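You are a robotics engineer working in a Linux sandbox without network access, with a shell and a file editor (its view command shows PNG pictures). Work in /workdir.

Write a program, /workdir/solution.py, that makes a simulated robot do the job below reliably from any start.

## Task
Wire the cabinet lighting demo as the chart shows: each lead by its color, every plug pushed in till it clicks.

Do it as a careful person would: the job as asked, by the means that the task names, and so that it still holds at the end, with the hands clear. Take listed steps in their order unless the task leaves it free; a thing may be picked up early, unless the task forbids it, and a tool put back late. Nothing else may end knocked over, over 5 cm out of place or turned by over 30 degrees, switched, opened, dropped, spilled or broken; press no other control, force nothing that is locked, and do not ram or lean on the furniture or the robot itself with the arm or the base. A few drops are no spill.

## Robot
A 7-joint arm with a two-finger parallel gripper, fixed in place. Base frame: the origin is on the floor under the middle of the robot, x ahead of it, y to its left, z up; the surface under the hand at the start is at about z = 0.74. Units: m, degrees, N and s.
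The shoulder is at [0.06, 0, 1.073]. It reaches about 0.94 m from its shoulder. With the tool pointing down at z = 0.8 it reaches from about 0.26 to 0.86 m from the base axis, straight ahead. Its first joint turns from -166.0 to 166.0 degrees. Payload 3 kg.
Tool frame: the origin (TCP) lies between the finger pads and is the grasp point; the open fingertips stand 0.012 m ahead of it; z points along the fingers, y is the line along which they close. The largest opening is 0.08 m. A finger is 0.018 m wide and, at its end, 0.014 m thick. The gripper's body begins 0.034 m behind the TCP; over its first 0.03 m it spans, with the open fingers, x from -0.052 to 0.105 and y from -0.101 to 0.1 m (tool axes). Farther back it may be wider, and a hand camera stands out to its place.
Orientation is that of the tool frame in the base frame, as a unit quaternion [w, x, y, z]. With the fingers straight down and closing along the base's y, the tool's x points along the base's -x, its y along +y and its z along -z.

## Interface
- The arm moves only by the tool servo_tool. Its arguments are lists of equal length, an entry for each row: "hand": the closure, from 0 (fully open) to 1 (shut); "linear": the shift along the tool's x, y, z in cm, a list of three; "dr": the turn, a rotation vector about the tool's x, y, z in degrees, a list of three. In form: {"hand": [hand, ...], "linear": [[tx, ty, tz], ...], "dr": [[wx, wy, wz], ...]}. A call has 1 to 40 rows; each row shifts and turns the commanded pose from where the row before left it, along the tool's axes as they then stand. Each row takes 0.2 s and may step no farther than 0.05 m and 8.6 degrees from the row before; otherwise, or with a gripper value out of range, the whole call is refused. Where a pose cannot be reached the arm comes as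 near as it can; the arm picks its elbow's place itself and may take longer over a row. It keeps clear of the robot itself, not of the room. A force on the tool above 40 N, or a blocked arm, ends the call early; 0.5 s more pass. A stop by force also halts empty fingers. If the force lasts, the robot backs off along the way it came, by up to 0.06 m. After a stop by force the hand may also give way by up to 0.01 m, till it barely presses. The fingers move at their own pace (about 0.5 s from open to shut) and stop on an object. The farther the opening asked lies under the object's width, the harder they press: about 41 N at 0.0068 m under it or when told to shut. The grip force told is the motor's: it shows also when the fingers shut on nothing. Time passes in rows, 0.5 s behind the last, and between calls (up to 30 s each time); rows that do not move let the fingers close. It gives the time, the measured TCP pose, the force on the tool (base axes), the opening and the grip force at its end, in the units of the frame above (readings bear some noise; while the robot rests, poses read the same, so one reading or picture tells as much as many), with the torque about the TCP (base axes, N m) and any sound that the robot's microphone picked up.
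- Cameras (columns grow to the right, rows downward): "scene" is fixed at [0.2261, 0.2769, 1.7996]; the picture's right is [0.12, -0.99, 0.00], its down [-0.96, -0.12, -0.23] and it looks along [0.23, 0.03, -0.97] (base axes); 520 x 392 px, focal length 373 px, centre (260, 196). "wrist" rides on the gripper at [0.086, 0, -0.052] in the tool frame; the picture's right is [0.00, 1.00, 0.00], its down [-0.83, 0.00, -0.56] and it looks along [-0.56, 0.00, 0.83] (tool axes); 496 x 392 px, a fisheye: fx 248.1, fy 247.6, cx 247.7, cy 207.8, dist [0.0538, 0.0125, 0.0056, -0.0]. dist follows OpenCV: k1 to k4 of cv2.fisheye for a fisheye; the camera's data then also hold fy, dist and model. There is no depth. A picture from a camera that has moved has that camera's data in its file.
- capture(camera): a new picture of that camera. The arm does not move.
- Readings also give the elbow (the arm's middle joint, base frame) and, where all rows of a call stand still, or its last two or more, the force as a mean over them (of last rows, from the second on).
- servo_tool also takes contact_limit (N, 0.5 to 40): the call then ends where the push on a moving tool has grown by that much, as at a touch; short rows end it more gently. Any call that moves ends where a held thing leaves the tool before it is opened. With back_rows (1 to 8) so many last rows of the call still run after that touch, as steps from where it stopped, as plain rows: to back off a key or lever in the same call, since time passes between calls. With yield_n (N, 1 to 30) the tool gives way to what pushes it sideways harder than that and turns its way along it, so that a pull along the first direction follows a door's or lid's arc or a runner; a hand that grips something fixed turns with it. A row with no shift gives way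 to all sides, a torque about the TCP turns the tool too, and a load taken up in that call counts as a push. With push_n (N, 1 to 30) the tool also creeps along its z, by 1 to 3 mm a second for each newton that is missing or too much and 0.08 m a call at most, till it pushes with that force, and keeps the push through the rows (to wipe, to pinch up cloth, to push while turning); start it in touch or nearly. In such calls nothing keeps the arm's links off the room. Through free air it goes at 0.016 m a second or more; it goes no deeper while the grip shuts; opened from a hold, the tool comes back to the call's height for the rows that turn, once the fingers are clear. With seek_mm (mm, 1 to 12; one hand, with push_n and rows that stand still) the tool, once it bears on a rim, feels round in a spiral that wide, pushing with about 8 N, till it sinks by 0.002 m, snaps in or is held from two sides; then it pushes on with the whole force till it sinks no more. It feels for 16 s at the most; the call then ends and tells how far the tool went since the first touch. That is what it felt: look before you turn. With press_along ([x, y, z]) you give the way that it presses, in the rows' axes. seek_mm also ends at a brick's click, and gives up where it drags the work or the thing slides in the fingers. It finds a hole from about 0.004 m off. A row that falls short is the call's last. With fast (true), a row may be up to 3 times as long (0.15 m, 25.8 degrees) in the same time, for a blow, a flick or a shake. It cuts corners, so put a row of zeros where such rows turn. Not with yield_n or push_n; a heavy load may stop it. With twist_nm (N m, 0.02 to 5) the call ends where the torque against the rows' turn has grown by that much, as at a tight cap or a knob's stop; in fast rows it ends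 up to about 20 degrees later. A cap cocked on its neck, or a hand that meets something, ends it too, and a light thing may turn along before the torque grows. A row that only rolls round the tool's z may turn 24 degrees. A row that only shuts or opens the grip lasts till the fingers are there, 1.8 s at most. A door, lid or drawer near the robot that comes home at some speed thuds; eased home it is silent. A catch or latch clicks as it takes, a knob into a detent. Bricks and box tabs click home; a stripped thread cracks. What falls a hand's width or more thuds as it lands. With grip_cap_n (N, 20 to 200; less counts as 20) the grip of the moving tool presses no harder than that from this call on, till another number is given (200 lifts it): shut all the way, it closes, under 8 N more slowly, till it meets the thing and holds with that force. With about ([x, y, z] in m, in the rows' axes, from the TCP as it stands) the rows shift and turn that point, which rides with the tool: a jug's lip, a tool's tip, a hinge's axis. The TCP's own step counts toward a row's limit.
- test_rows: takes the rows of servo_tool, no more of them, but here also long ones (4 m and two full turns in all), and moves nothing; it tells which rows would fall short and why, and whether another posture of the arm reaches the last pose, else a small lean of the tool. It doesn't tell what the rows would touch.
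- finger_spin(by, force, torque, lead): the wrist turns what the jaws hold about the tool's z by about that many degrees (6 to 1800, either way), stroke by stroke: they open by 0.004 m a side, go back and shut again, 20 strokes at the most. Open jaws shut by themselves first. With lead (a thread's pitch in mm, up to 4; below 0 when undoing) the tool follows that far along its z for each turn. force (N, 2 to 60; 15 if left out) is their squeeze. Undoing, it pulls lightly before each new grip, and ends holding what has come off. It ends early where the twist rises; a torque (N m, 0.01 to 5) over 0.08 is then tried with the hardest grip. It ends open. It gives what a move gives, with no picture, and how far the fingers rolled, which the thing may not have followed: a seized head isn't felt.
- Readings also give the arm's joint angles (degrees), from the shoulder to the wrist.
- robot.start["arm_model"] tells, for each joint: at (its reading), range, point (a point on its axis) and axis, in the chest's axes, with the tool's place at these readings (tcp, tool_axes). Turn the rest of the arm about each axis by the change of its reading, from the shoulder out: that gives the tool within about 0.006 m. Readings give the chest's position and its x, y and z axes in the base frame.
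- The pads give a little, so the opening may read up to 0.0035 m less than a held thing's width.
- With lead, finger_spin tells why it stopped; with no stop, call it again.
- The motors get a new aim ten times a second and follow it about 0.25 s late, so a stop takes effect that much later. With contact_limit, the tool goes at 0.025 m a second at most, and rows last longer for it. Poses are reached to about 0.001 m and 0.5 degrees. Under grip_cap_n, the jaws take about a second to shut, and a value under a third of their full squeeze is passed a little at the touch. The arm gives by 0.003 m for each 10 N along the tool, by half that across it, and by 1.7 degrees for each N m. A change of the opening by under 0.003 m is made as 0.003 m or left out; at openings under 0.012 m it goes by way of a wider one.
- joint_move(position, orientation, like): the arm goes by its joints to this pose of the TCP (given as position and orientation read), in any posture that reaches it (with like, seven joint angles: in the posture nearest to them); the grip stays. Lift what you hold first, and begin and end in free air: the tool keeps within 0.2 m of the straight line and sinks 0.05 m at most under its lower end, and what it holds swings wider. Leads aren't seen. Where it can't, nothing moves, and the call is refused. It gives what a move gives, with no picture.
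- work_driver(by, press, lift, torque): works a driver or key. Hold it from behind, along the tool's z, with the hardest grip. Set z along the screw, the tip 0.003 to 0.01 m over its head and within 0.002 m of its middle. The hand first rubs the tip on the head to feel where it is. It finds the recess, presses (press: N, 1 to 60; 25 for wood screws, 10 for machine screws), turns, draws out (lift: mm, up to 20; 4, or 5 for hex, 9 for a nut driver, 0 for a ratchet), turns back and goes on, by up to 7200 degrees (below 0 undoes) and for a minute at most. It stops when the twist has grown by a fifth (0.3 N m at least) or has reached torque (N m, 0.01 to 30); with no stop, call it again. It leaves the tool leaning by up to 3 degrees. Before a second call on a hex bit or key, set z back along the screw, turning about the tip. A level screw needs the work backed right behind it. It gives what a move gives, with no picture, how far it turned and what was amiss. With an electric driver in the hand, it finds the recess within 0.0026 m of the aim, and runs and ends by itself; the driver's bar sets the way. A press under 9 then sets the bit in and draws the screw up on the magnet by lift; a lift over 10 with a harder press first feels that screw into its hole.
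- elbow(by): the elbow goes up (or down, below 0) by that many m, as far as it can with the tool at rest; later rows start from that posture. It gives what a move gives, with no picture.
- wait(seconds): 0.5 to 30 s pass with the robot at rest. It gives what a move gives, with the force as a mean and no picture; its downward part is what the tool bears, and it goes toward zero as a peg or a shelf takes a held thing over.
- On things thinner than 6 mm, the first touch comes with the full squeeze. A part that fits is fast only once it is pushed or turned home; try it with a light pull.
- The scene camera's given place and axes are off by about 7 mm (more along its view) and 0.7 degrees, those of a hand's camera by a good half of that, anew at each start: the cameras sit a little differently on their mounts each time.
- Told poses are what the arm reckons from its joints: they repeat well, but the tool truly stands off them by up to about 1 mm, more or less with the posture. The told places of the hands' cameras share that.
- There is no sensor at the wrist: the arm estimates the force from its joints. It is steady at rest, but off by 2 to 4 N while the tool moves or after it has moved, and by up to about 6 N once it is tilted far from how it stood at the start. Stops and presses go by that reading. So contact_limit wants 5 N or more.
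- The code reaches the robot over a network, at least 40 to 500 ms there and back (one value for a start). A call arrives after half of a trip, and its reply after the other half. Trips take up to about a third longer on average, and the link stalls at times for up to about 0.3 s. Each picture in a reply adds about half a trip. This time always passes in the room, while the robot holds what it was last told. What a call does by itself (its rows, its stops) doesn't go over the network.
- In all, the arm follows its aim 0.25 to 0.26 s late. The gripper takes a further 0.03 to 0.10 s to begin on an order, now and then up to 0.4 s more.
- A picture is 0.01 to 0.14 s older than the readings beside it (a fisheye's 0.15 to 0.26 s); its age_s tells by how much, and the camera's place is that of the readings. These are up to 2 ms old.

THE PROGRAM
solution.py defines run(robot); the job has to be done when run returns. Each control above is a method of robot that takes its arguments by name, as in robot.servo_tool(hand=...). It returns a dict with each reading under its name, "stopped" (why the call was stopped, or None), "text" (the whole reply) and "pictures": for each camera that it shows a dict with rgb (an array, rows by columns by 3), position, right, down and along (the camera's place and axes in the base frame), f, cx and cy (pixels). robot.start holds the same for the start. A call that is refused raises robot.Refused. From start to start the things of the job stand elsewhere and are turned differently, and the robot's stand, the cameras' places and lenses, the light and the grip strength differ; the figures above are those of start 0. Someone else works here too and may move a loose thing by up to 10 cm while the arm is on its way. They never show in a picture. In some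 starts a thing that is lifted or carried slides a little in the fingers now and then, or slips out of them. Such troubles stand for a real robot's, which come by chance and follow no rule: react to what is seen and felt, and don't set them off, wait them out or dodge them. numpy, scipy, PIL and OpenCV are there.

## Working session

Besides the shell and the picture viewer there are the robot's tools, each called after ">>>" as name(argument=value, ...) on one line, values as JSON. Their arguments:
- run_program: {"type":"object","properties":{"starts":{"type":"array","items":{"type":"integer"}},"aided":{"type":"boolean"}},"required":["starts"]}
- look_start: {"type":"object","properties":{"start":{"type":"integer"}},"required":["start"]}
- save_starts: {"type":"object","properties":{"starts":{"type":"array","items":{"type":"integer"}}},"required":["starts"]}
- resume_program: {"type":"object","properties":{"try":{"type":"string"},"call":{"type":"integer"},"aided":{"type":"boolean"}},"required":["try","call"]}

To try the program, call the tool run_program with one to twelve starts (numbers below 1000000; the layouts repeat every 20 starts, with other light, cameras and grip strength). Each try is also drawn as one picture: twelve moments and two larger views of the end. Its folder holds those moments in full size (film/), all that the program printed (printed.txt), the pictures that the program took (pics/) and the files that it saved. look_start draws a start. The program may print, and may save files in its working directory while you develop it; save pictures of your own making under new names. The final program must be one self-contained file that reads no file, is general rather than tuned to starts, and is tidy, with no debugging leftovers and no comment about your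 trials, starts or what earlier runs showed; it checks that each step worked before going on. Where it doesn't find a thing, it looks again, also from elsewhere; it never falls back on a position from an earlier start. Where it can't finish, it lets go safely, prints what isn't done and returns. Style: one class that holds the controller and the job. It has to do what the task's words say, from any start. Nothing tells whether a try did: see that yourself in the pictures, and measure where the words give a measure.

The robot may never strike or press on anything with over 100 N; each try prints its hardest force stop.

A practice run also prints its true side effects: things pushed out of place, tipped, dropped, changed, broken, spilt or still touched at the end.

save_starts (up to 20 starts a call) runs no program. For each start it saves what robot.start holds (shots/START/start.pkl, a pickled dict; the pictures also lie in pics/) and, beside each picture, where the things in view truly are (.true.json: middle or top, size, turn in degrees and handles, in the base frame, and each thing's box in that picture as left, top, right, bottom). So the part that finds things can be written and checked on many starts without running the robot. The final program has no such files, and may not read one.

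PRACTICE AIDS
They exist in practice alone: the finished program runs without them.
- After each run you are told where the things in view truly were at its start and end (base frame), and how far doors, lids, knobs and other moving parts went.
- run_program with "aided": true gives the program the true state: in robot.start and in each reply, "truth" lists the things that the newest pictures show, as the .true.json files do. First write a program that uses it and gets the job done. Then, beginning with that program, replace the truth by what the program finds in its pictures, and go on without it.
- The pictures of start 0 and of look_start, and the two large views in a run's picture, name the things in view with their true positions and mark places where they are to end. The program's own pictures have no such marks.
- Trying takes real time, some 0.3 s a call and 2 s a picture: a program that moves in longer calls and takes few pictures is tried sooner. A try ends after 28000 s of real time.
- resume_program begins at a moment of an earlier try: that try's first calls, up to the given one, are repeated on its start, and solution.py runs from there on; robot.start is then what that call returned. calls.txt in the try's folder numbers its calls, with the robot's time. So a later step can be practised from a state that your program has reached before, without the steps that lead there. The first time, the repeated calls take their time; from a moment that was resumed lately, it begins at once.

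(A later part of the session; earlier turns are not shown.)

>>> run_program(starts=[0])

```text
start 0: the program ran to its end; ended at 527 s after 316 calls; force stops 0; side effects: none; picture: runs/008_start0/film.png
truly, at the start (base frame, m): purple lead middle [0.275, 0.32, 0.743]; purple plug middle [0.36, 0.399, 0.746], turned -67.0 degrees; purple plug middle [0.391, 0.326, 0.746], turned -67.0 degrees; yellow lead middle [0.167, 0.48, 0.743]; yellow plug middle [0.26, 0.55, 0.746], turned -74.0 degrees; yellow plug middle [0.283, 0.473, 0.746], turned -74.0 degrees; orange lead middle [0.433, 0.244, 0.743]; orange plug middle [0.489, 0.346, 0.746], turned -49.0 degrees; orange plug middle [0.541, 0.286, 0.746], turned -49.0 degrees; red lead middle [0.728, -0.13, 0.743]; red plug middle [0.748, -0.015, 0.746], turned -30.0 degrees; red plug middle [0.817, -0.055, 0.746], turned -30.0 degrees; green lead middle [0.531, 0.141, 0.743]; green plug middle [0.558, 0.255, 0.746], turned -33.0 degrees; green plug middle [0.625, 0.211, 0.746], turned -33.0 degrees; blue lead middle [0.533, 0.052, 0.744]
truly, at the end (base frame, m): purple lead middle [0.375, 0.405, 0.762]; purple plug middle [0.358, 0.555, 0.771], turned -45.0 degrees; purple plug middle [0.523, 0.389, 0.771], turned -45.0 degrees; yellow lead middle [0.417, 0.375, 0.757]; yellow plug middle [0.425, 0.488, 0.77], turned -45.0 degrees; yellow plug middle [0.491, 0.423, 0.77], turned -45.0 degrees; orange lead middle [0.609, 0.235, 0.767]; orange plug middle [0.558, 0.355, 0.77], turned -41.0 degrees; orange plug middle [0.623, 0.29, 0.77], turned -40.0 degrees; red lead middle [0.676, 0.109, 0.759]; red plug middle [0.653, 0.26, 0.77], turned -46.0 degrees; red plug middle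 [0.828, 0.085, 0.77], turned -45.0 degrees; green lead middle [0.728, 0.124, 0.77]; green plug middle [0.684, 0.227, 0.77], turned -42.0 degrees; green plug middle [0.864, 0.047, 0.77], turned -52.0 degrees; blue lead middle [0.676, 0.085, 0.753]
'back': 0.005, 'swivel': 0.0, 'opening': 0.026}
 hold v38 d [ 1.4 -0.3  0.7] [ 0.  -2.3  0. ] fit 0.88 w 0.011 q [ 77.  36. -12. 124.   9.   7.  14.]
 push [-0.1 -3.4 -0.5] -> [-0.6 11.7  0.4] 4.5s [ 1. -9.  1.] ['the tool went since the first touch: [0.0052, 0.0052, 0.0006]', 'heard: snap', 'stopped in row 3: it sank and bears again, or is held from two sides; the commanded pose is now the measured one']
green 7 347.9
 plug [ 0.425 -0.084  0.006] bear 11 fit 0.87 v 39 {'cost': 19.18, 'clutter': 153.436, 'tilt': 15.0, 'back': 0.005, 'swivel': 0.0, 'opening': 0.026}
 hold v41 d [ 1.4 -0.3  1. ] [ 0.1 -1.2 -0.1] fit 0.71 w 0.011 q [  9.  39.   9. 115.   6.  13. -34.]
 push [-0.  -2.8  0.2] -> [-0.3 11.5  0.2] 4.2s [-1. -9. -0.] ['the tool went since the first touch: [0.0053, 0.0053, 0.0006]', 'heard: snap', 'stopped in row 3: it sank and bears again, or is held from two sides; the commanded pose is now the measured one']
green 11 385.6
 plug [ 0.505 -0.066  0.006] bear 21 fit 0.87 v 42 {'cost': 9.473, 'clutter': 64.585, 'tilt': 25.0, 'back': 0.002, 'swivel': 0.0, 'opening': 0.019}
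 hold v44 d [-0.3 -0.3  0.3] [-0.1 -6.2  0. ] fit 0.37 w 0.011 q [-14.  61.  19.  76.   6.  29. -56.]
 push [-1.  -3.1 -0.5] -> [-0.6  9.6 -1. ] 11.5s [-1. -9. -2.] ['the tool went since the first touch: [0.0054, 0.0054, 0.0013]', 'heard: snap', 'stopped in row 3: it sank and bears again, or is held from two sides; the commanded pose is now the measured one']
red 10 437.5
 plug [ 0.827 -0.12   0.006] bear 16 fit 0.87 v 45 {'cost': 0.0, 'clutter': 0.0, 'tilt': 20.0, 'back': 0.005, 'swivel': 0.0, 'opening': 0.026}
 hold v47 d [-1.1 -0.2  0.9] [ 0.1  0.4 -0.1] fit 0.53 w 0.0112 q [ -4.  54.  10.  87.  13.  26. -56.]
 push [-0.2 -3.7  1. ] -> [-0.4  9.   0.3] 4.2s [ -0. -10.   1.] ['the tool went since the first touch: [0.0064, 0.0064, 0.0011]', 'heard: snap', 'stopped in row 3: it sank and bears again, or is held from two sides; the commanded pose is now the measured one']
red 6 472.0
 plug [ 0.697 -0.102  0.006] bear 11 fit 0.87 v 49 {'cost': 10.996, 'clutter': 71.166, 'tilt': 15.0, 'back': 0.013, 'swivel': 0.0, 'opening': 0.019}
 hold v51 d [ 1.4 -0.3  0.9] [-0.1 -0.1  0.3] fit 0.84 w 0.011 q [ 15.  36.   7. 121.  11.  10. -34.]
 push [ 0.3 -3.  -0.1] -> [-0.5 11.5  0.3] 4.9s [ 1. -8.  1.] ['the tool went since the first touch: [0.005, 0.0052, 0.0003]', 'heard: snap', 'stopped in row 3: it sank and bears again, or is held from two sides; the commanded pose is now the measured one']
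```

```bash
cd /workdir; cat runs/008_start0/printed.txt | cut -c1-260
```

```text
row 0.90 [0.322 0.619 0.74 ] 45.0
row 0.95 [0.318 0.608 0.74 ] 45.0
adjust 0.07 [6, 7, 7, 7, 6, 4, 4] [ 1.6  0.1 -3.6 -6.8  4.   3.6] [0.3172 0.6135 0.7399] 45.06
adjust 0.06 [5, 7, 6, 7, 6, 4, 3] [ 1.7  0.1 -3.6 -6.7  3.8  3.5] [0.3172 0.6135 0.7399] 45.07
yellow 1 48.0
 plug [ 0.006 -0.086  0.006] bear -29 fit 0.87 v 13 {'cost': 0.0, 'clutter': 0.0, 'tilt': 15.0, 'back': 0.005, 'swivel': 0.0, 'opening': 0.026}
 hold v15 d [-3.8 -0.4  1.9] [ 0.2 -0.1 -0.2] fit 0.56 w 0.011 q [ 52.  33.  -1. 128. -19.   4.  26.]
 push [ 0.4 -2.9 -0. ] -> [-0.3  7.8  1.3] 3.8s [  1. -10.   2.] ['the tool went since the first touch: [0.0053, 0.0054, 0.0007]', 'heard: snap', 'stopped in row 3: it sank and bears again, or is held from two sides; the commanded pose is now the measured one'
yellow 2 91.7
 plug [ 0.108 -0.077  0.006] bear 43 fit 0.88 v 17 {'cost': 0.8, 'clutter': 0.0, 'tilt': 15.0, 'back': 0.009, 'swivel': 0.0, 'opening': 0.026}
 hold v19 d [-0.6 -0.3  0.5] [-0.  -2.6  0.2] fit 0.56 w 0.011 q [ 48.  32.  -2. 130.  13.   3. -12.]
 push [-0.3 -3.7 -0.2] -> [-0.5 10.1  0.8] 4.3s [ 1. -9.  2.] ['the tool went since the first touch: [0.0053, 0.0054, 0.0007]', 'heard: snap', 'stopped in row 3: it sank and bears again, or is held from two sides; the commanded pose is now the measured one']
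orange 4 131.6
 plug [ 0.311 -0.069  0.006] bear -3 fit 0.87 v 20 {'cost': 0.0, 'clutter': 0.0, 'tilt': 15.0, 'back': 0.005, 'swivel': 0.0, 'opening': 0.026}
 hold v22 d [-2.  -0.6  1.6] [-0.  -1.9  0.1] fit 0.66 w 0.011 q [ 29.  33.   6. 128.   0.   4. -12.]
 push [-0.3 -3.1 -0.2] -> [-0.1  9.1  0.8] 5.5s [ 2. -9.  1.] ['the tool went since the first touch: [0.0052, 0.0053, 0.0008]', 'heard: snap', 'stopped in row 3: it sank and bears again, or is held from two sides; the commanded pose is now the measured one']
orange 5 163.0
 plug [ 0.392 -0.073  0.006] bear 5 fit 0.85 v 23 {'cost': 4.92, 'clutter': 35.359, 'tilt': 15.0, 'back': 0.005, 'swivel': 0.0, 'opening': 0.019}
 hold v25 d [-1.9 -0.7  1.6] [ 0.1 -1.6 -0.1] fit 0.60 w 0.011 q [ 17.  36.   9. 123.   4.   7. -25.]
 push [-0.2 -3.1 -0.2] -> [-0.   8.7  0.9] 9.7s [ 0. -8.  2.] ['the tool went since the first touch: [0.0047, 0.0058, 0.0011]', 'heard: snap', 'stopped in row 3: it sank and bears again, or is held from two sides; the commanded pose is now the measured one']
blue 8 200.2
 plug [ 0.497 -0.143  0.006] bear 8 fit 0.85 v 26 {'cost': 11.584, 'clutter': 92.674, 'tilt': 15.0, 'back': 0.005, 'swivel': 0.0, 'opening': 0.026}
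 hold v28 d [ 1.5 -0.5  0.2] [ 0.1 -1.5  0. ] fit 0.83 w 0.011 q [  5.  41.  10. 110.   5.  17. -38.]
 push [-0.7 -2.3  0.4] -> [ 0.1 11.  -0. ] 9.4s [ 0. -8.  0.] ['the tool went since the first touch: [0.0052, 0.0055, 0.0016]', 'heard: snap', 'stopped in row 3: it sank and bears again, or is held from two sides; the commanded pose is now the measured one']
blue 9 239.8
 plug [ 0.608 -0.085  0.006] bear 7 fit 0.85 v 30 {'cost': 0.0, 'clutter': 0.0, 'tilt': 20.0, 'back': 0.005, 'swivel': 0.0, 'opening': 0.026}
 hold v32 d [ 0.6 -0.4  0.8] [ 0.1  0.8 -0.3] fit 0.66 w 0.011 q [ -6.  49.  15.  98.   7.  20. -49.]
 push [-0.2 -2.7 -1.1] -> [-0.1 11.  -0.1] 4.2s [  0. -10.  -0.] ['the tool went since the first touch: [0.005, 0.005, 0.0008]', 'heard: snap', 'stopped in row 3: it sank and bears again, or is held from two sides; the commanded pose is now the measured one']
purple 3 274.2
 plug [ 0.27  -0.161  0.006] bear -23 fit 0.84 v 33 {'cost': 12.426, 'clutter': 88.207, 'tilt': 20.0, 'back': 0.002, 'swivel': 0.0, 'opening': 0.019}
 hold v35 d [-0.1 -0.4  1.7] [-0.1  1.1 -0. ] fit 0.81 w 0.011 q [ 34.  33.   4. 131.  -8.  -4.  -0.]
 push [ 0.3 -3.3 -0.3] -> [-0.7 11.7 -0.2] 4.5s [ 0. -9.  1.] ['the tool went since the first touch: [0.0053, 0.0053, 0.0006]', 'heard: snap', 'stopped in row 3: it sank and bears again, or is held from two sides; the commanded pose is now the measured one']
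purple 0 312.1
 plug [ 0.182 -0.114  0.006] bear 32 fit 0.88 v 36 {'cost': 0.0, 'clutter': 0.0, 'tilt': 15.0, 'back': 0.005, 'swivel': 0.0, 'opening': 0.026}
 hold v38 d [ 1.4 -0.3  0.7] [ 0.  -2.3  0. ] fit 0.88 w 0.011 q [ 77.  36. -12. 124.   9.   7.  14.]
 push [-0.1 -3.4 -0.5] -> [-0.6 11.7  0.4] 4.5s [ 1. -9.  1.] ['the tool went since the first touch: [0.0052, 0.0052, 0.0006]', 'heard: snap', 'stopped in row 3: it sank and bears again, or is held from two sides; the commanded pose is now the measured one']
green 7 347.9
 plug [ 0.425 -0.084  0.006] bear 11 fit 0.87 v 39 {'cost': 19.18, 'clutter': 153.436, 'tilt': 15.0, 'back': 0.005, 'swivel': 0.0, 'opening': 0.026}
 hold v41 d [ 1.4 -0.3  1. ] [ 0.1 -1.2 -0.1] fit 0.71 w 0.011 q [  9.  39.   9. 115.   6.  13. -34.]
 push [-0.  -2.8  0.2] -> [-0.3 11.5  0.2] 4.2s [-1. -9. -0.] ['the tool went since the first touch: [0.0053, 0.0053, 0.0006]', 'heard: snap', 'stopped in row 3: it sank and bears again, or is held from two sides; the commanded pose is now the measured one']
green 11 385.6
 plug [ 0.505 -0.066  0.006] bear 21 fit 0.87 v 42 {'cost': 9.473, 'clutter': 64.585, 'tilt': 25.0, 'back': 0.002, 'swivel': 0.0, 'opening': 0.019}
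 hold v44 d [-0.3 -0.3  0.3] [-0.1 -6.2  0. ] fit 0.37 w 0.011 q [-14.  61.  19.  76.   6.  29. -56.]
 push [-1.  -3.1 -0.5] -> [-0.6  9.6 -1. ] 11.5s [-1. -9. -2.] ['the tool went since the first touch: [0.0054, 0.0054, 0.0013]', 'heard: snap', 'stopped in row 3: it sank and bears again, or is held from two sides; the commanded pose is now the measured one']
red 10 437.5
 plug [ 0.827 -0.12   0.006] bear 16 fit 0.87 v 45 {'cost': 0.0, 'clutter': 0.0, 'tilt': 20.0, 'back': 0.005, 'swivel': 0.0, 'opening': 0.026}
 hold v47 d [-1.1 -0.2  0.9] [ 0.1  0.4 -0.1] fit 0.53 w 0.0112 q [ -4.  54.  10.  87.  13.  26. -56.]
 push [-0.2 -3.7  1. ] -> [-0.4  9.   0.3] 4.2s [ -0. -10.   1.] ['the tool went since the first touch: [0.0064, 0.0064, 0.0011]', 'heard: snap', 'stopped in row 3: it sank and bears again, or is held from two sides; the commanded pose is now the measured one'
red 6 472.0
 plug [ 0.697 -0.102  0.006] bear 11 fit 0.87 v 49 {'cost': 10.996, 'clutter': 71.166, 'tilt': 15.0, 'back': 0.013, 'swivel': 0.0, 'opening': 0.019}
 hold v51 d [ 1.4 -0.3  0.9] [-0.1 -0.1  0.3] fit 0.84 w 0.011 q [ 15.  36.   7. 121.  11.  10. -34.]
 push [ 0.3 -3.  -0.1] -> [-0.5 11.5  0.3] 4.9s [ 1. -8.  1.] ['the tool went since the first touch: [0.005, 0.0052, 0.0003]', 'heard: snap', 'stopped in row 3: it sank and bears again, or is held from two sides; the commanded pose is now the measured one']
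```

```bash
cd /workdir && ls && wc -l src/* dev/*.py && cat src/00_head.py src/10_arm.py
```

```text
__pycache__
build.sh
dev
pics
runs
shots
solution.py
src
start0
   138 src/00_head.py
   143 src/10_arm.py
    74 src/20_eyes.py
   133 src/30_row.py
   122 src/40_plugs.py
   114 src/60_job.py
     3 src/90_tail.py
    31 dev/base.py
    14 dev/col.py
   724 dev/core.py
    27 dev/dbg.py
    31 dev/kin.py
    42 dev/lib.py
    11 dev/m1.py
    45 dev/m2.py
    22 dev/m3.py
    27 dev/off.py
    16 dev/p1.py
    15 dev/p2.py
    41 dev/row1.py
     2 dev/sub.py
    18 dev/t_base.py
     5 dev/t_survey.py
  1798 total
"""Wires the cabinet lighting demo: six leads, twelve plugs, each pushed in till it clicks.

Places are given in the base frame, or in the frame of the row of devices: s runs along the
row from the driver's left end, n into the devices from their fronts, h up from the table.
A plug's frame has its origin in the middle of the body, x toward the pin and z up.
"""
from itertools import product
from types import SimpleNamespace

import cv2
import numpy as np
from scipy.optimize import least_squares
from scipy.spatial.transform import Rotation

UP = np.array([0.0, 0.0, 1.0])
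TABLE_Z = 0.74

# The demo: driver, sensor, dimmer, splitter and lights, as (least, most) corners in s, n, h.
DEVICES = np.array([[(0.000, 0, 0), (0.100, 0.06, 0.07)], [(0.135, 0, 0), (0.195, 0.06, 0.07)],
                    [(0.230, 0, 0), (0.380, 0.06, 0.07)], [(0.417, 0, 0), (0.605, 0.06, 0.07)],
                    [(0.641, 0, 0), (0.831, 0.11, 0.08)]])
CABINET = np.array([(0.641, 0.011, 0.0), (0.831, 0.11, 0.24)])
CHART_ROOM = np.array([(-0.1, 0.065, 0.0), (0.85, 0.5, 0.34)])
SOCKET_S = np.array([0.070, 0.165, 0.258, 0.305, 0.352, 0.444, 0.488, 0.532, 0.576, 0.680, 0.735, 0.790])
SOCKET_H = 0.030
SOCKET_NAMES = ("driver OUT", "sensor OUT", "dimmer DOOR", "dimmer IN", "dimmer OUT", "splitter IN",
                "splitter A", "splitter B", "splitter C", "lights SPOT", "lights SHELF", "lights PLINTH")

# The leads: hue ranges in degrees, and the plug's measures.
HUES = {"red": (-25, 13), "orange": (13, 37), "yellow": (37, 66), "green": (100, 152),
        "blue": (195, 243), "purple": (250, 305)}
BODY = np.array([0.014, 0.006, 0.006])
EDGE_RADIUS = 0.0015
PIN_TIP = 0.024
CORD_REACH = 0.33

# The hand without its fingers, as boxes in the tool frame.
HAND = np.array([[(-0.021, -0.103, -0.06), (0.021, 0.103, -0.033)],
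                 [(-0.032, -0.103, -0.145), (0.032, 0.103, -0.06)],
                 [(-0.053, -0.017, -0.088), (-0.030, 0.017, -0.049)],
                 [(0.076, -0.013, -0.080), (0.098, 0.013, -0.045)],
                 [(0.098, -0.013, -0.080), (0.110, 0.013, -0.058)],
                 [(-0.046, -0.046, -0.29), (0.046, 0.046, -0.10)]])


class Trouble(Exception):
    """A step did not go as it should."""


class Wiring:
    """The arm's controller, its eyes and the job."""

    def __init__(self, robot):
        self.robot = robot
        self.take(robot.start)
        model, chest = robot.start["arm_model"], np.array(robot.start["chest position"])
        self.joint_zero = np.radians(model["at"])
        self.joint_range = np.radians(model["range"])
        self.joint_points = np.array(model["point"]) + chest
        self.joint_axes = self.unit(np.array(model["axis"]))
        self.tcp_zero = np.array(model["tcp"]) + chest
        self.axes_zero = Rotation.from_matrix(np.array(model["tool_axes"]).T).as_matrix()
        self.hand_points = np.vstack([self.box_edges(*box) for box in HAND])
        self.opening = self.width
        self.mount = np.zeros(6)
        self.white = np.ones(3)
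        self.origin, self.row = None, None
        self.sockets = None
        self.wanted = None
        self.plugged = set()

    # ---------------------------------------------------------------- geometry

    @staticmethod
    def unit(v):
        return v / np.maximum(np.linalg.norm(v, axis=-1, keepdims=True), 1e-12)

    @staticmethod
    def turn(rotvec):
        return Rotation.from_rotvec(rotvec).as_matrix()

    @staticmethod
    def rotvec(matrix):
        return Rotation.from_matrix(matrix).as_rotvec()

    @staticmethod
    def box_edges(low, high, step=0.01):
        """Points along the twelve edges of a box."""
        points = []
        for axis in range(3):
            line = np.linspace(low[axis], high[axis], int((high[axis] - low[axis]) / step) + 2)
            points += product(*[line if k == axis else (low[k], high[k]) for k in range(3)])
        return np.unique(np.array(points), axis=0)

    def set_row(self, origin, heading):
        ahead = np.array([np.cos(heading), np.sin(heading), 0.0])
        self.origin = np.array(origin, float)
        self.row = np.array([np.cross(ahead, UP), ahead, UP]).T

    def world(self, place):
        return self.origin + np.asarray(place, float) @ self.row.T

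    def local(self, point):
        return (np.asarray(point, float) - self.origin) @ self.row

    def heading(self, degrees):
        """The level direction that many degrees to the left of straight into the devices."""
        return self.turn(np.radians(degrees) * UP) @ self.row[:, 1]

    def bearing(self, direction):
        s, n, _ = direction @ self.row
        return np.degrees(np.arctan2(-s, n))

    def hand_axes(self, ahead, tilt):
        """Tool axes with the camera behind and the fingers swung by tilt degrees toward ahead."""
        sin, cos = np.sin(np.radians(tilt)), np.cos(np.radians(tilt))
        side = self.unit(np.cross(UP, ahead))
        above = np.cross(ahead, side)
        return np.array([-cos * ahead - sin * above, side, sin * ahead - cos * above]).T

    @staticmethod
    def finger_boxes(opening):
        boxes = []
        for inner, outer, back, front in ((0, 0.015, -0.012, 0.012), (0.008, 0.028, -0.034, -0.010)):
            inner, outer = opening / 2 + inner, opening / 2 + outer
            boxes += [((-0.0095, inner, back), (0.0095, outer, front)),
                      ((-0.0095, -outer, back), (0.0095, -inner, front))]
        return boxes

    def clearance(self, position, axes, opening):
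        """The least distance from the hand to the devices and the plugs that are in."""
        fingers = [self.box_edges(*box) for box in self.finger_boxes(opening)]
        points = self.local(position + np.vstack([self.hand_points] + fingers) @ axes.T)
        plugs = [np.array([(-0.007, -0.04, 0), (0.007, 0, 0.037)]) + (SOCKET_S[k], 0, 0) for k in self.plugged]
        boxes = np.array([*DEVICES, CABINET, CHART_ROOM, *plugs])
        gaps = np.maximum(boxes[:, None, 0] - points, points - boxes[:, None, 1])
        return np.linalg.norm(np.maximum(gaps, 0), axis=-1).min()

    # ---------------------------------------------------------------- the arm

    def forward(self, joints):
        """The tool's position, its axes and the Jacobian at these joint angles."""
        axes, shift = np.eye(3), np.zeros(3)
        points, spins = [], []
        turns = self.turn(self.joint_axes * (joints - self.joint_zero)[:, None])
        for point, axis, turn in zip(self.joint_points, self.joint_axes, turns):
            points.append(axes @ point + shift)
            spins.append(axes @ axis)
            shift = shift + axes @ (point - turn @ point)
            axes = axes @ turn
        position = axes @ self.tcp_zero + shift
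        jacobian = np.vstack([np.cross(spins, position - np.array(points)).T, np.array(spins).T])
        return position, axes @ self.axes_zero, jacobian

    def solve(self, position, axes, joints, ease=False):
        """Joint angles for a pose, from a guess; with ease, the elbow also seeks its best place."""
        low, high = self.joint_range.T
        for _ in range(60):
            at, frame, jacobian = self.forward(joints)
            error = np.r_[position - at, self.rotvec(axes @ frame.T)]
            step = jacobian.T @ np.linalg.solve(jacobian @ jacobian.T + 1e-4 * np.eye(6), error)
            if ease:
                pull = -joints * (0, 0, 1, 0, 1, 0, 0)
                pull += 4 * (np.maximum(low + 0.4 - joints, 0) - np.maximum(joints - high + 0.4, 0))
                free = np.linalg.svd(jacobian)[2][-1]
                step += 0.4 * free * (free @ pull)
            joints = np.clip(joints + step * min(1, 0.3 / (np.abs(step).max() + 1e-9)), low, high)
            if np.abs(step).max() < 1e-3:
                break
        return joints if np.linalg.norm(error) < 2e-3 else None

    def margin(self, joints):
        """Degrees to the nearest end of a joint; the elbow ends where the arm is stretched."""
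        low, high = self.joint_range.T
        return np.degrees(min((joints - low).min(), (high - joints).min(), joints[3] - 0.45))

    def posture(self, position, axes):
        """An easy posture for a pose, or None if it is out of comfortable reach."""
        azimuth = np.arctan2(position[1], position[0] - self.joint_points[0, 0])
        twist = (np.arctan2(axes[0, 1], -axes[1, 1]) + 2 * np.pi - azimuth) % (2 * np.pi) - np.pi
        roll = -twist if -twist < self.joint_range[6, 1] else -twist - 2 * np.pi
        joints = self.solve(position, axes, np.array([azimuth, 0.4, 0, 2.0, 0, 0.4, roll]), ease=True)
        return joints if joints is not None and self.margin(joints) > 6 else None

    def take(self, reply):
        w, x, y, z = reply["orientation"]
        self.position = np.array(reply["position"])
        self.axes = Rotation.from_quat([x, y, z, w]).as_matrix()
        self.joints = np.radians(reply["joint angles"])
        self.width = reply["grip_width"]
        self.force = np.array(reply.get("mean force", reply["force"]))
        return reply

    def between(self, start, end, share):
        return (start[0] + share * (end[0] - start[0]),
                start[1] @ self.turn(share * self.rotvec(start[1].T @ end[1])))

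    def servo(self, shifts, turns, **options):
        closure = float(np.clip(1 - self.opening / 0.08, 0, 1))
        return self.take(self.robot.servo_tool(
            hand=[closure] * len(shifts), linear=(100 * np.array(shifts, float)).tolist(),
            dr=np.degrees(np.array(turns, float)).tolist(), **options))

    def slide(self, position, axes=None, step=0.02, **options):
        """Moves the tool on a straight line; tells whether it got there without a stop."""
        axes = self.axes if axes is None else axes
        shift, turn = self.axes.T @ (position - self.position), self.rotvec(self.axes.T @ axes)
        rows = int(np.clip(np.ceil(max(np.linalg.norm(shift) / step, np.linalg.norm(turn) / 0.08)), 1, 39))
        shifts = [self.turn(-turn * k / rows) @ shift / rows for k in range(rows)]
        reply = self.servo(shifts + [np.zeros(3)], [turn / rows] * rows + [np.zeros(3)], **options)
        return not reply["stopped"] and np.linalg.norm(self.position - position) < 0.006

    def grip(self, opening):
        self.opening = opening
        self.servo(np.zeros((2, 3)), np.zeros((2, 3)))

    def swing(self, position, axes, joints, stray):
        """Goes to a posture by joint moves, so short that the tool stays near the straight line."""
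        start, end, first = self.forward(self.joints)[:2], (position, axes), self.joints
        for parts in (1, 2, 3, 4, 6, 8, 12):
            poses = [self.between(start, end, k / parts) for k in range(1, parts + 1)]
            path = [first] + [self.solve(*pose, first + (joints - first) * (k + 1) / parts)
                              for k, pose in enumerate(poses)]
            if any(q is None for q in path):
                continue
            off = 0
            for k in range(parts):
                at, frame, _ = self.forward((path[k] + path[k + 1]) / 2)
                due, due_frame = self.between(start, end, (k + 0.5) / parts)
                off = max(off, np.linalg.norm(at - due) + 0.1 * np.linalg.norm(self.rotvec(frame.T @ due_frame)))
            if off < stray:
                break
        else:
            raise Trouble("the arm finds no way there")
        for (at, frame), like in zip(poses, path[1:]):
            x, y, z, w = Rotation.from_matrix(frame).as_quat().tolist()
            reply = self.take(self.robot.joint_move(position=at.tolist(), orientation=[w, x, y, z],
                                                    like=np.degrees(like).tolist()))
            if reply["stopped"]:
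                raise Trouble("the arm was stopped on its way")

    def route(self, position, axes):
        """Poses that lead the hand there on straight lines, round the devices where they are in the way."""
        start, end = (self.position, self.axes), (position, axes)
        for back, lift in ((0, 0), (0.04, 0.01), (0.08, 0.02), (0.04, 0.08), (0.14, 0.08), (0.08, 0.25)):
            middle = self.between(start, end, 0.5)
            middle = (middle[0] + self.row @ (0, -back, lift), middle[1])
            room = [self.clearance(*self.between(*leg, share), self.opening)
                    for leg in ((start, middle), (middle, end)) for share in np.linspace(0, 1, 8)]
            if min(room) >= min(0.015, 0.7 * room[0], 0.7 * room[-1]) and self.posture(*middle) is not None:
                return [middle, end] if back else [end], np.median(room)
        raise Trouble("the hand finds no free way")

    def travel(self, position, axes):
        """Takes the empty hand to a pose in free air."""
        if self.posture(position, axes) is None:
            raise Trouble("a pose is out of reach")
        poses, room = self.route(position, axes)
        low = min(self.position[2], position[2]) - self.origin[2] - 0.04
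        for pose in poses:
            self.swing(*pose, self.posture(*pose), np.clip(min(room, low) / 3, 0.004, 0.03))

    def carry(self, position, axes):
        """Takes a held thing to a pose, stopping if its cord catches; the elbow is set right on the way."""
        for end in self.route(position, axes)[0]:
            start = (self.position, self.axes)
            way = max(np.linalg.norm(end[0] - start[0]) / 0.09, np.linalg.norm(self.rotvec(start[1].T @ end[1])) / 0.35)
            for share in np.linspace(0, 1, int(way) + 2)[1:]:
                if not self.slide(*self.between(start, end, share), step=0.005, contact_limit=9):
                    raise Trouble("the plug was stopped on its way")
                easy = self.posture(self.position, self.axes)
                if easy is not None and np.abs(easy - self.joints).max() > 0.35:
                    self.swing(self.position, self.axes, easy, 0.003)

    def first_pose(self, poses, room=0.012):
        """The first of these poses that is free and in reach."""
        for pose in poses:
            if self.clearance(*pose, self.opening) > room and self.posture(*pose) is not None:
                return pose
        raise Trouble("there is no place to look from")
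```

```bash
cd /workdir && cat src/20_eyes.py src/30_row.py
```

```text
    # ---------------------------------------------------------------- pictures

    def view_of(self, picture):
        axes = np.array([picture["right"], picture["down"], picture["along"]]).T
        return SimpleNamespace(
            rgb=np.asarray(picture["rgb"], np.float32), position=np.array(picture["position"]),
            axes=Rotation.from_matrix(axes).as_matrix(), centre=np.array([picture["cx"], picture["cy"]]),
            focal=np.array([picture["f"], picture.get("fy", picture["f"])]), dist=picture.get("dist"),
            tool=(self.position, self.axes), opening=self.width, colours=None, hidden=None)

    def look(self, camera="wrist"):
        self.take(self.robot.wait(seconds=0.5))
        return self.view_of(self.robot.capture(camera=camera)["pictures"][camera])

    def eye(self, view):
        """The camera's place and axes; those of the wrist camera are set right for its mount."""
        if view.dist is None:
            return view.position, view.axes
        return view.position + view.axes @ self.mount[:3], view.axes @ self.turn(self.mount[3:])

    def project(self, view, points):
        position, axes = self.eye(view)
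        seen = (np.asarray(points, float) - position) @ axes
        if view.dist is None:
            return seen[..., :2] / np.maximum(seen[..., 2:], 1e-3) * view.focal + view.centre
        radius = np.maximum(np.linalg.norm(seen[..., :2], axis=-1), 1e-12)
        angle = np.arctan2(radius, seen[..., 2])
        bent = angle * np.polyval([*view.dist[::-1], 1], angle ** 2)
        return seen[..., :2] * (bent / radius)[..., None] * view.focal + view.centre

    @staticmethod
    def sample(image, pixels, outside=0):
        flat = np.ascontiguousarray(pixels.reshape(-1, pixels.shape[-2], 2), np.float32)
        values = cv2.remap(image, flat, None, cv2.INTER_LINEAR, borderValue=outside)
        return values.reshape(pixels.shape[:-1] + image.shape[2:])

    @staticmethod
    def plane(corner, across, down, size, step):
        """A grid of points, size[0] along across by size[1] along down."""
        i, j = np.meshgrid(np.arange(0, size[0], step), np.arange(0, size[1], step))
        return corner + i[..., None] * np.asarray(across) + j[..., None] * np.asarray(down)

    def hidden(self, view):
        """1 where the picture shows the hand itself or lies outside the lens, else 0."""
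        if view.hidden is None:
            view.hidden = np.zeros(view.rgb.shape[:2], np.float32)
            if view.dist is not None:
                position, axes = view.tool
                body = np.array([(x, y, -0.033) for x in (0.024, -0.07) for y in np.linspace(-0.1, 0.1, 21)])
                strips = [body[[k, k + 1, k + 21, k + 22]] for k in range(20)]
                for part in strips + [self.box_edges(*box) for box in self.finger_boxes(view.opening)]:
                    outline = cv2.convexHull(self.project(view, position + part @ axes.T).round().astype(np.int32))
                    cv2.fillConvexPoly(view.hidden, outline, 1)
                v, u = np.indices(view.hidden.shape)
                view.hidden[np.hypot(u - view.centre[0], v - view.centre[1]) > 1.17 * view.focal[0]] = 1
        return view.hidden

    def colours(self, view):
        """For each lead's colour: how surely each pixel has it, and how much of it."""
        if view.colours is None:
            rgb = cv2.GaussianBlur(view.rgb, (0, 0), 0.6) / self.white.astype(np.float32)
            red, green, blue = np.moveaxis(rgb, -1, 0)
            a, b = red - (green + blue) / 2, 0.866 * (green - blue)
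            chroma, hue = np.hypot(a, b), (np.degrees(np.arctan2(b, a)) + 30) % 360 - 30
            bright = rgb.max(-1) + 12
            saturation, chroma = chroma / bright, chroma * (150 / bright) ** 0.7
            view.colours = {}
            for name, (low, high) in HUES.items():
                match = np.clip(np.minimum(hue - low, high - hue) / 4 + 0.5, 0, 1)
                least = 0.22 if high < 90 else 0.13
                sure = match * np.clip((saturation - least) / 0.14, 0, 1)
                view.colours[name] = (sure.astype(np.float32), (match * chroma).astype(np.float32))
        return view.colours

    # ---------------------------------------------------------------- the devices

    def row_guesses(self, views):
        """Places and headings of the row, the likeliest first, from the devices' tops."""
        step, corner = 0.005, np.array([-1.3, -1.3, TABLE_Z])
        layers = []
        for view in views:
            tops, roof = (self.project(view, self.plane(corner + h * UP, (1, 0, 0), (0, 1, 0), (2.6, 2.6), step))
                          for h in (DEVICES[0, 1, 2], CABINET[1, 2]))
            seen = self.sample(self.hidden(view), tops, 1) < 0.5
            grey = self.sample(view.rgb, tops).min(-1)
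            grey[~seen] = np.median(view.rgb.min(-1))
            red, green, blue = np.moveaxis(self.sample(view.rgb, roof), -1, 0)
            layers.append((grey, ((green > 1.2 * red + 2) & (green > 0.95 * blue)).astype(np.float32)))
        s, n = np.meshgrid(np.arange(-0.03, 0.635, step), np.arange(-0.02, 0.08, step))
        pattern = np.zeros(s.shape, np.float32)
        for (low, high), shade in zip(DEVICES, (-1.5, 1, 1, 1)):
            pattern[(s > low[0]) & (s < high[0]) & (n > low[1]) & (n < high[1])] = shade
        roof_s, roof_n = ((CABINET.mean(0)[:2] + (0.03, 0.02)) / step).astype(int)
        guesses = []
        for heading in np.radians(np.arange(-150, 150, 1.5)):
            ahead = np.array([np.cos(heading), np.sin(heading)])
            right = np.array([ahead[1], -ahead[0]])
            start = 0.3 * ahead - right
            warp = np.c_[right, ahead, (start - corner[:2]) / step]
            flags = dict(flags=cv2.INTER_LINEAR | cv2.WARP_INVERSE_MAP, borderMode=cv2.BORDER_REPLICATE)
            score = 0
            for grey, teal in layers:
                match = cv2.matchTemplate(cv2.warpAffine(grey, warp, (360, 140), **flags), pattern,
                                          cv2.TM_CCOEFF_NORMED)
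                roof = cv2.blur(cv2.warpAffine(teal, warp, (420, 160), **flags), (34, 14))
                roof = roof[roof_n:roof_n + match.shape[0], roof_s:roof_s + match.shape[1]]
                score = score + np.maximum(match + 0.3 * roof, 0) ** 3
            _, best, _, (i, j) = cv2.minMaxLoc(score)
            place = start + (i * step + 0.03) * right + (j * step + 0.02) * ahead
            guesses.append((best, np.r_[place, TABLE_Z], heading))
        return sorted(guesses, key=lambda guess: -guess[0])

    def find_row(self):
        """Finds the row roughly, then makes sure of it from above with the wrist camera."""
        views = [self.view_of(picture) for picture in self.robot.start["pictures"].values()]
        for sweep in (0, 0, 25, -25, 60, -60):
            _, origin, heading = self.row_guesses(views)[0]
            self.set_row(origin, heading)
            ahead = self.turn(np.radians(sweep) * UP) @ self.unit(self.world((0.42, 0, 0)) * (1, 1, 0))
            position, axes = 0.5 * ahead + (TABLE_Z + 0.36) * UP, self.hand_axes(ahead, 28)
            self.swing(position, axes, self.posture(position, axes), np.inf)
            views = [self.look()]
            score, origin, heading = self.row_guesses(views)[0]
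            if score > 0.82 ** 3:
                self.set_row(origin, heading)
                table = self.project(views[0], self.plane(self.world((0.1, -0.15, 0)), *self.row.T[:2], (0.6, 0.13), 0.004))
                grey = np.median(self.sample(views[0].rgb, table)[self.sample(self.hidden(views[0]), table, 1) < 0.5], 0)
                self.white = grey / grey.mean()
                return views[0]
            views.append(self.look("scene"))
        raise Trouble("the row of devices is nowhere to be seen")

    def holes(self, view):
        """The pixels of round dark spots on the devices' fronts."""
        step = 0.0005
        middle = self.local(self.eye(view)[0])[0]
        points = self.plane(self.world((middle - 0.25, 0, 0.06)), self.row[:, 0], -UP, (0.5, 0.06), step)
        pixels = self.project(view, points)
        grey = self.sample(view.rgb.max(-1), pixels)
        seen = cv2.erode((self.sample(self.hidden(view), pixels, 1) < 0.5).astype(np.uint8), np.ones((25, 25))) > 0
        soft = cv2.GaussianBlur(grey, (0, 0), 1.8)
        ring = np.array([np.roll(soft, (round(12 * np.sin(a)), round(12 * np.cos(a))), (0, 1))
                         for a in np.arange(12) * np.pi / 6])
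        dark = seen * (1 - cv2.GaussianBlur(grey, (0, 0), 2.5) / (ring.min(0) + 1)) * (ring.min(0) > 0.75 * ring.max(0))
        dark = dark.astype(np.float32)
        found = []
        for j, i in np.argwhere((dark > 0.3) & (dark == cv2.dilate(dark, np.ones((15, 15)))))[:60]:
            if min(i, j) >= 11 and j + 11 < grey.shape[0] and i + 11 < grey.shape[1]:
                patch = np.s_[j - 11:j + 12, i - 11:i + 12]
                level = np.median(ring[:, j, i])
                weight = np.clip(0.85 * level - grey[patch], 0, 0.4 * level)
                found.append(self.project(view, np.tensordot(weight, points[patch], 2) / weight.sum()))
        return np.array(found).reshape(-1, 2)

    def name_holes(self, view, holes, leeway):
        """Pairs spots with sockets, by the shift of the whole row that explains most of them."""
        if len(holes) < 2:
            return []
        grid = np.arange(-leeway, leeway + 1e-6, 0.002)
        shifts = np.array(list(product(grid, grid, grid[np.abs(grid) < 0.009]))) @ self.row.T
        sockets = self.sockets[1:] + shifts[:, None]
        metres = np.linalg.norm(sockets - self.eye(view)[0], axis=-1) / view.focal[0]
        gaps = np.linalg.norm(self.project(view, sockets)[:, :, None] - holes, axis=-1) * metres[..., None]
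        score = np.maximum(1 - (gaps.min(-1) / 0.004) ** 2, 0).sum(-1) - 10 * np.linalg.norm(shifts, axis=-1)
        best = gaps[score.argmax()]
        pairs = [(k + 1, holes[best[k].argmin()]) for k in range(len(best)) if best[k].min() < 0.003]
        return pairs if len(pairs) >= (3 if leeway > 0.005 else 2) else []

    def adjust(self, views, sightings):
        """Fits the camera's mount, the row and each socket's place to the sightings."""
        origin, heading = self.origin, np.arctan2(self.row[1, 1], self.row[0, 1])
        nominal = np.c_[SOCKET_S, np.zeros(12), np.full(12, SOCKET_H)]

        def misfit(x):
            self.mount = x[:6]
            self.set_row(origin + x[6:9], heading + x[9])
            self.sockets = self.world(nominal + x[10:].reshape(12, 3))
            errors = [(self.project(view, self.sockets[[k for k, _ in pairs]]) - [p for _, p in pairs]).ravel() / 0.4
                      for view, pairs in zip(views, sightings) if pairs]
            return np.r_[np.concatenate(errors), x[:3] / 0.004, x[3:6] / 0.007,
                         (self.origin[2] - TABLE_Z) / 0.0007, x[10:] / 0.0007]

        fit = least_squares(misfit, np.r_[self.mount, np.zeros(40)], x_scale=1e-3, loss="soft_l1", f_scale=2)
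        return 0.4 * np.median(np.abs(misfit(fit.x)[:-43]))

    def survey(self):
        """Measures the sockets, and with them how the wrist camera sits on its mount."""
        self.sockets = self.world(np.c_[SOCKET_S, np.zeros(12), np.full(12, SOCKET_H)])
        views = []
        for shift in (0, 0.03, -0.03):
            for s, bearing, tilt in ((0.74, 0, 20), (0.60, -22, 20), (0.56, 22, 18), (0.42, 0, 18),
                                     (0.28, -22, 15), (0.26, 22, 15), (0.10, 0, 15)):
                self.travel(*self.first_pose(
                    [(self.world((s + shift, -back, 0.11)), self.hand_axes(self.heading(bearing), tilt + more))
                     for back in (0.07, 0.09, 0.12, 0.15) for more in (0, -8, 8)], room=0.03))
                views.append(self.look())
            for leeway in (0.024, 0.004):
                sightings = [self.name_holes(view, self.holes(view), leeway) for view in views]
                counts = np.bincount([k for pairs in sightings for k, _ in pairs], minlength=12)
                if counts.sum() < 16:
                    break
                error = self.adjust(views, sightings)
            else:
                if error < 0.5 and (counts[1:] > 0).all():
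                    return views
        raise Trouble("the sockets could not be measured")
```

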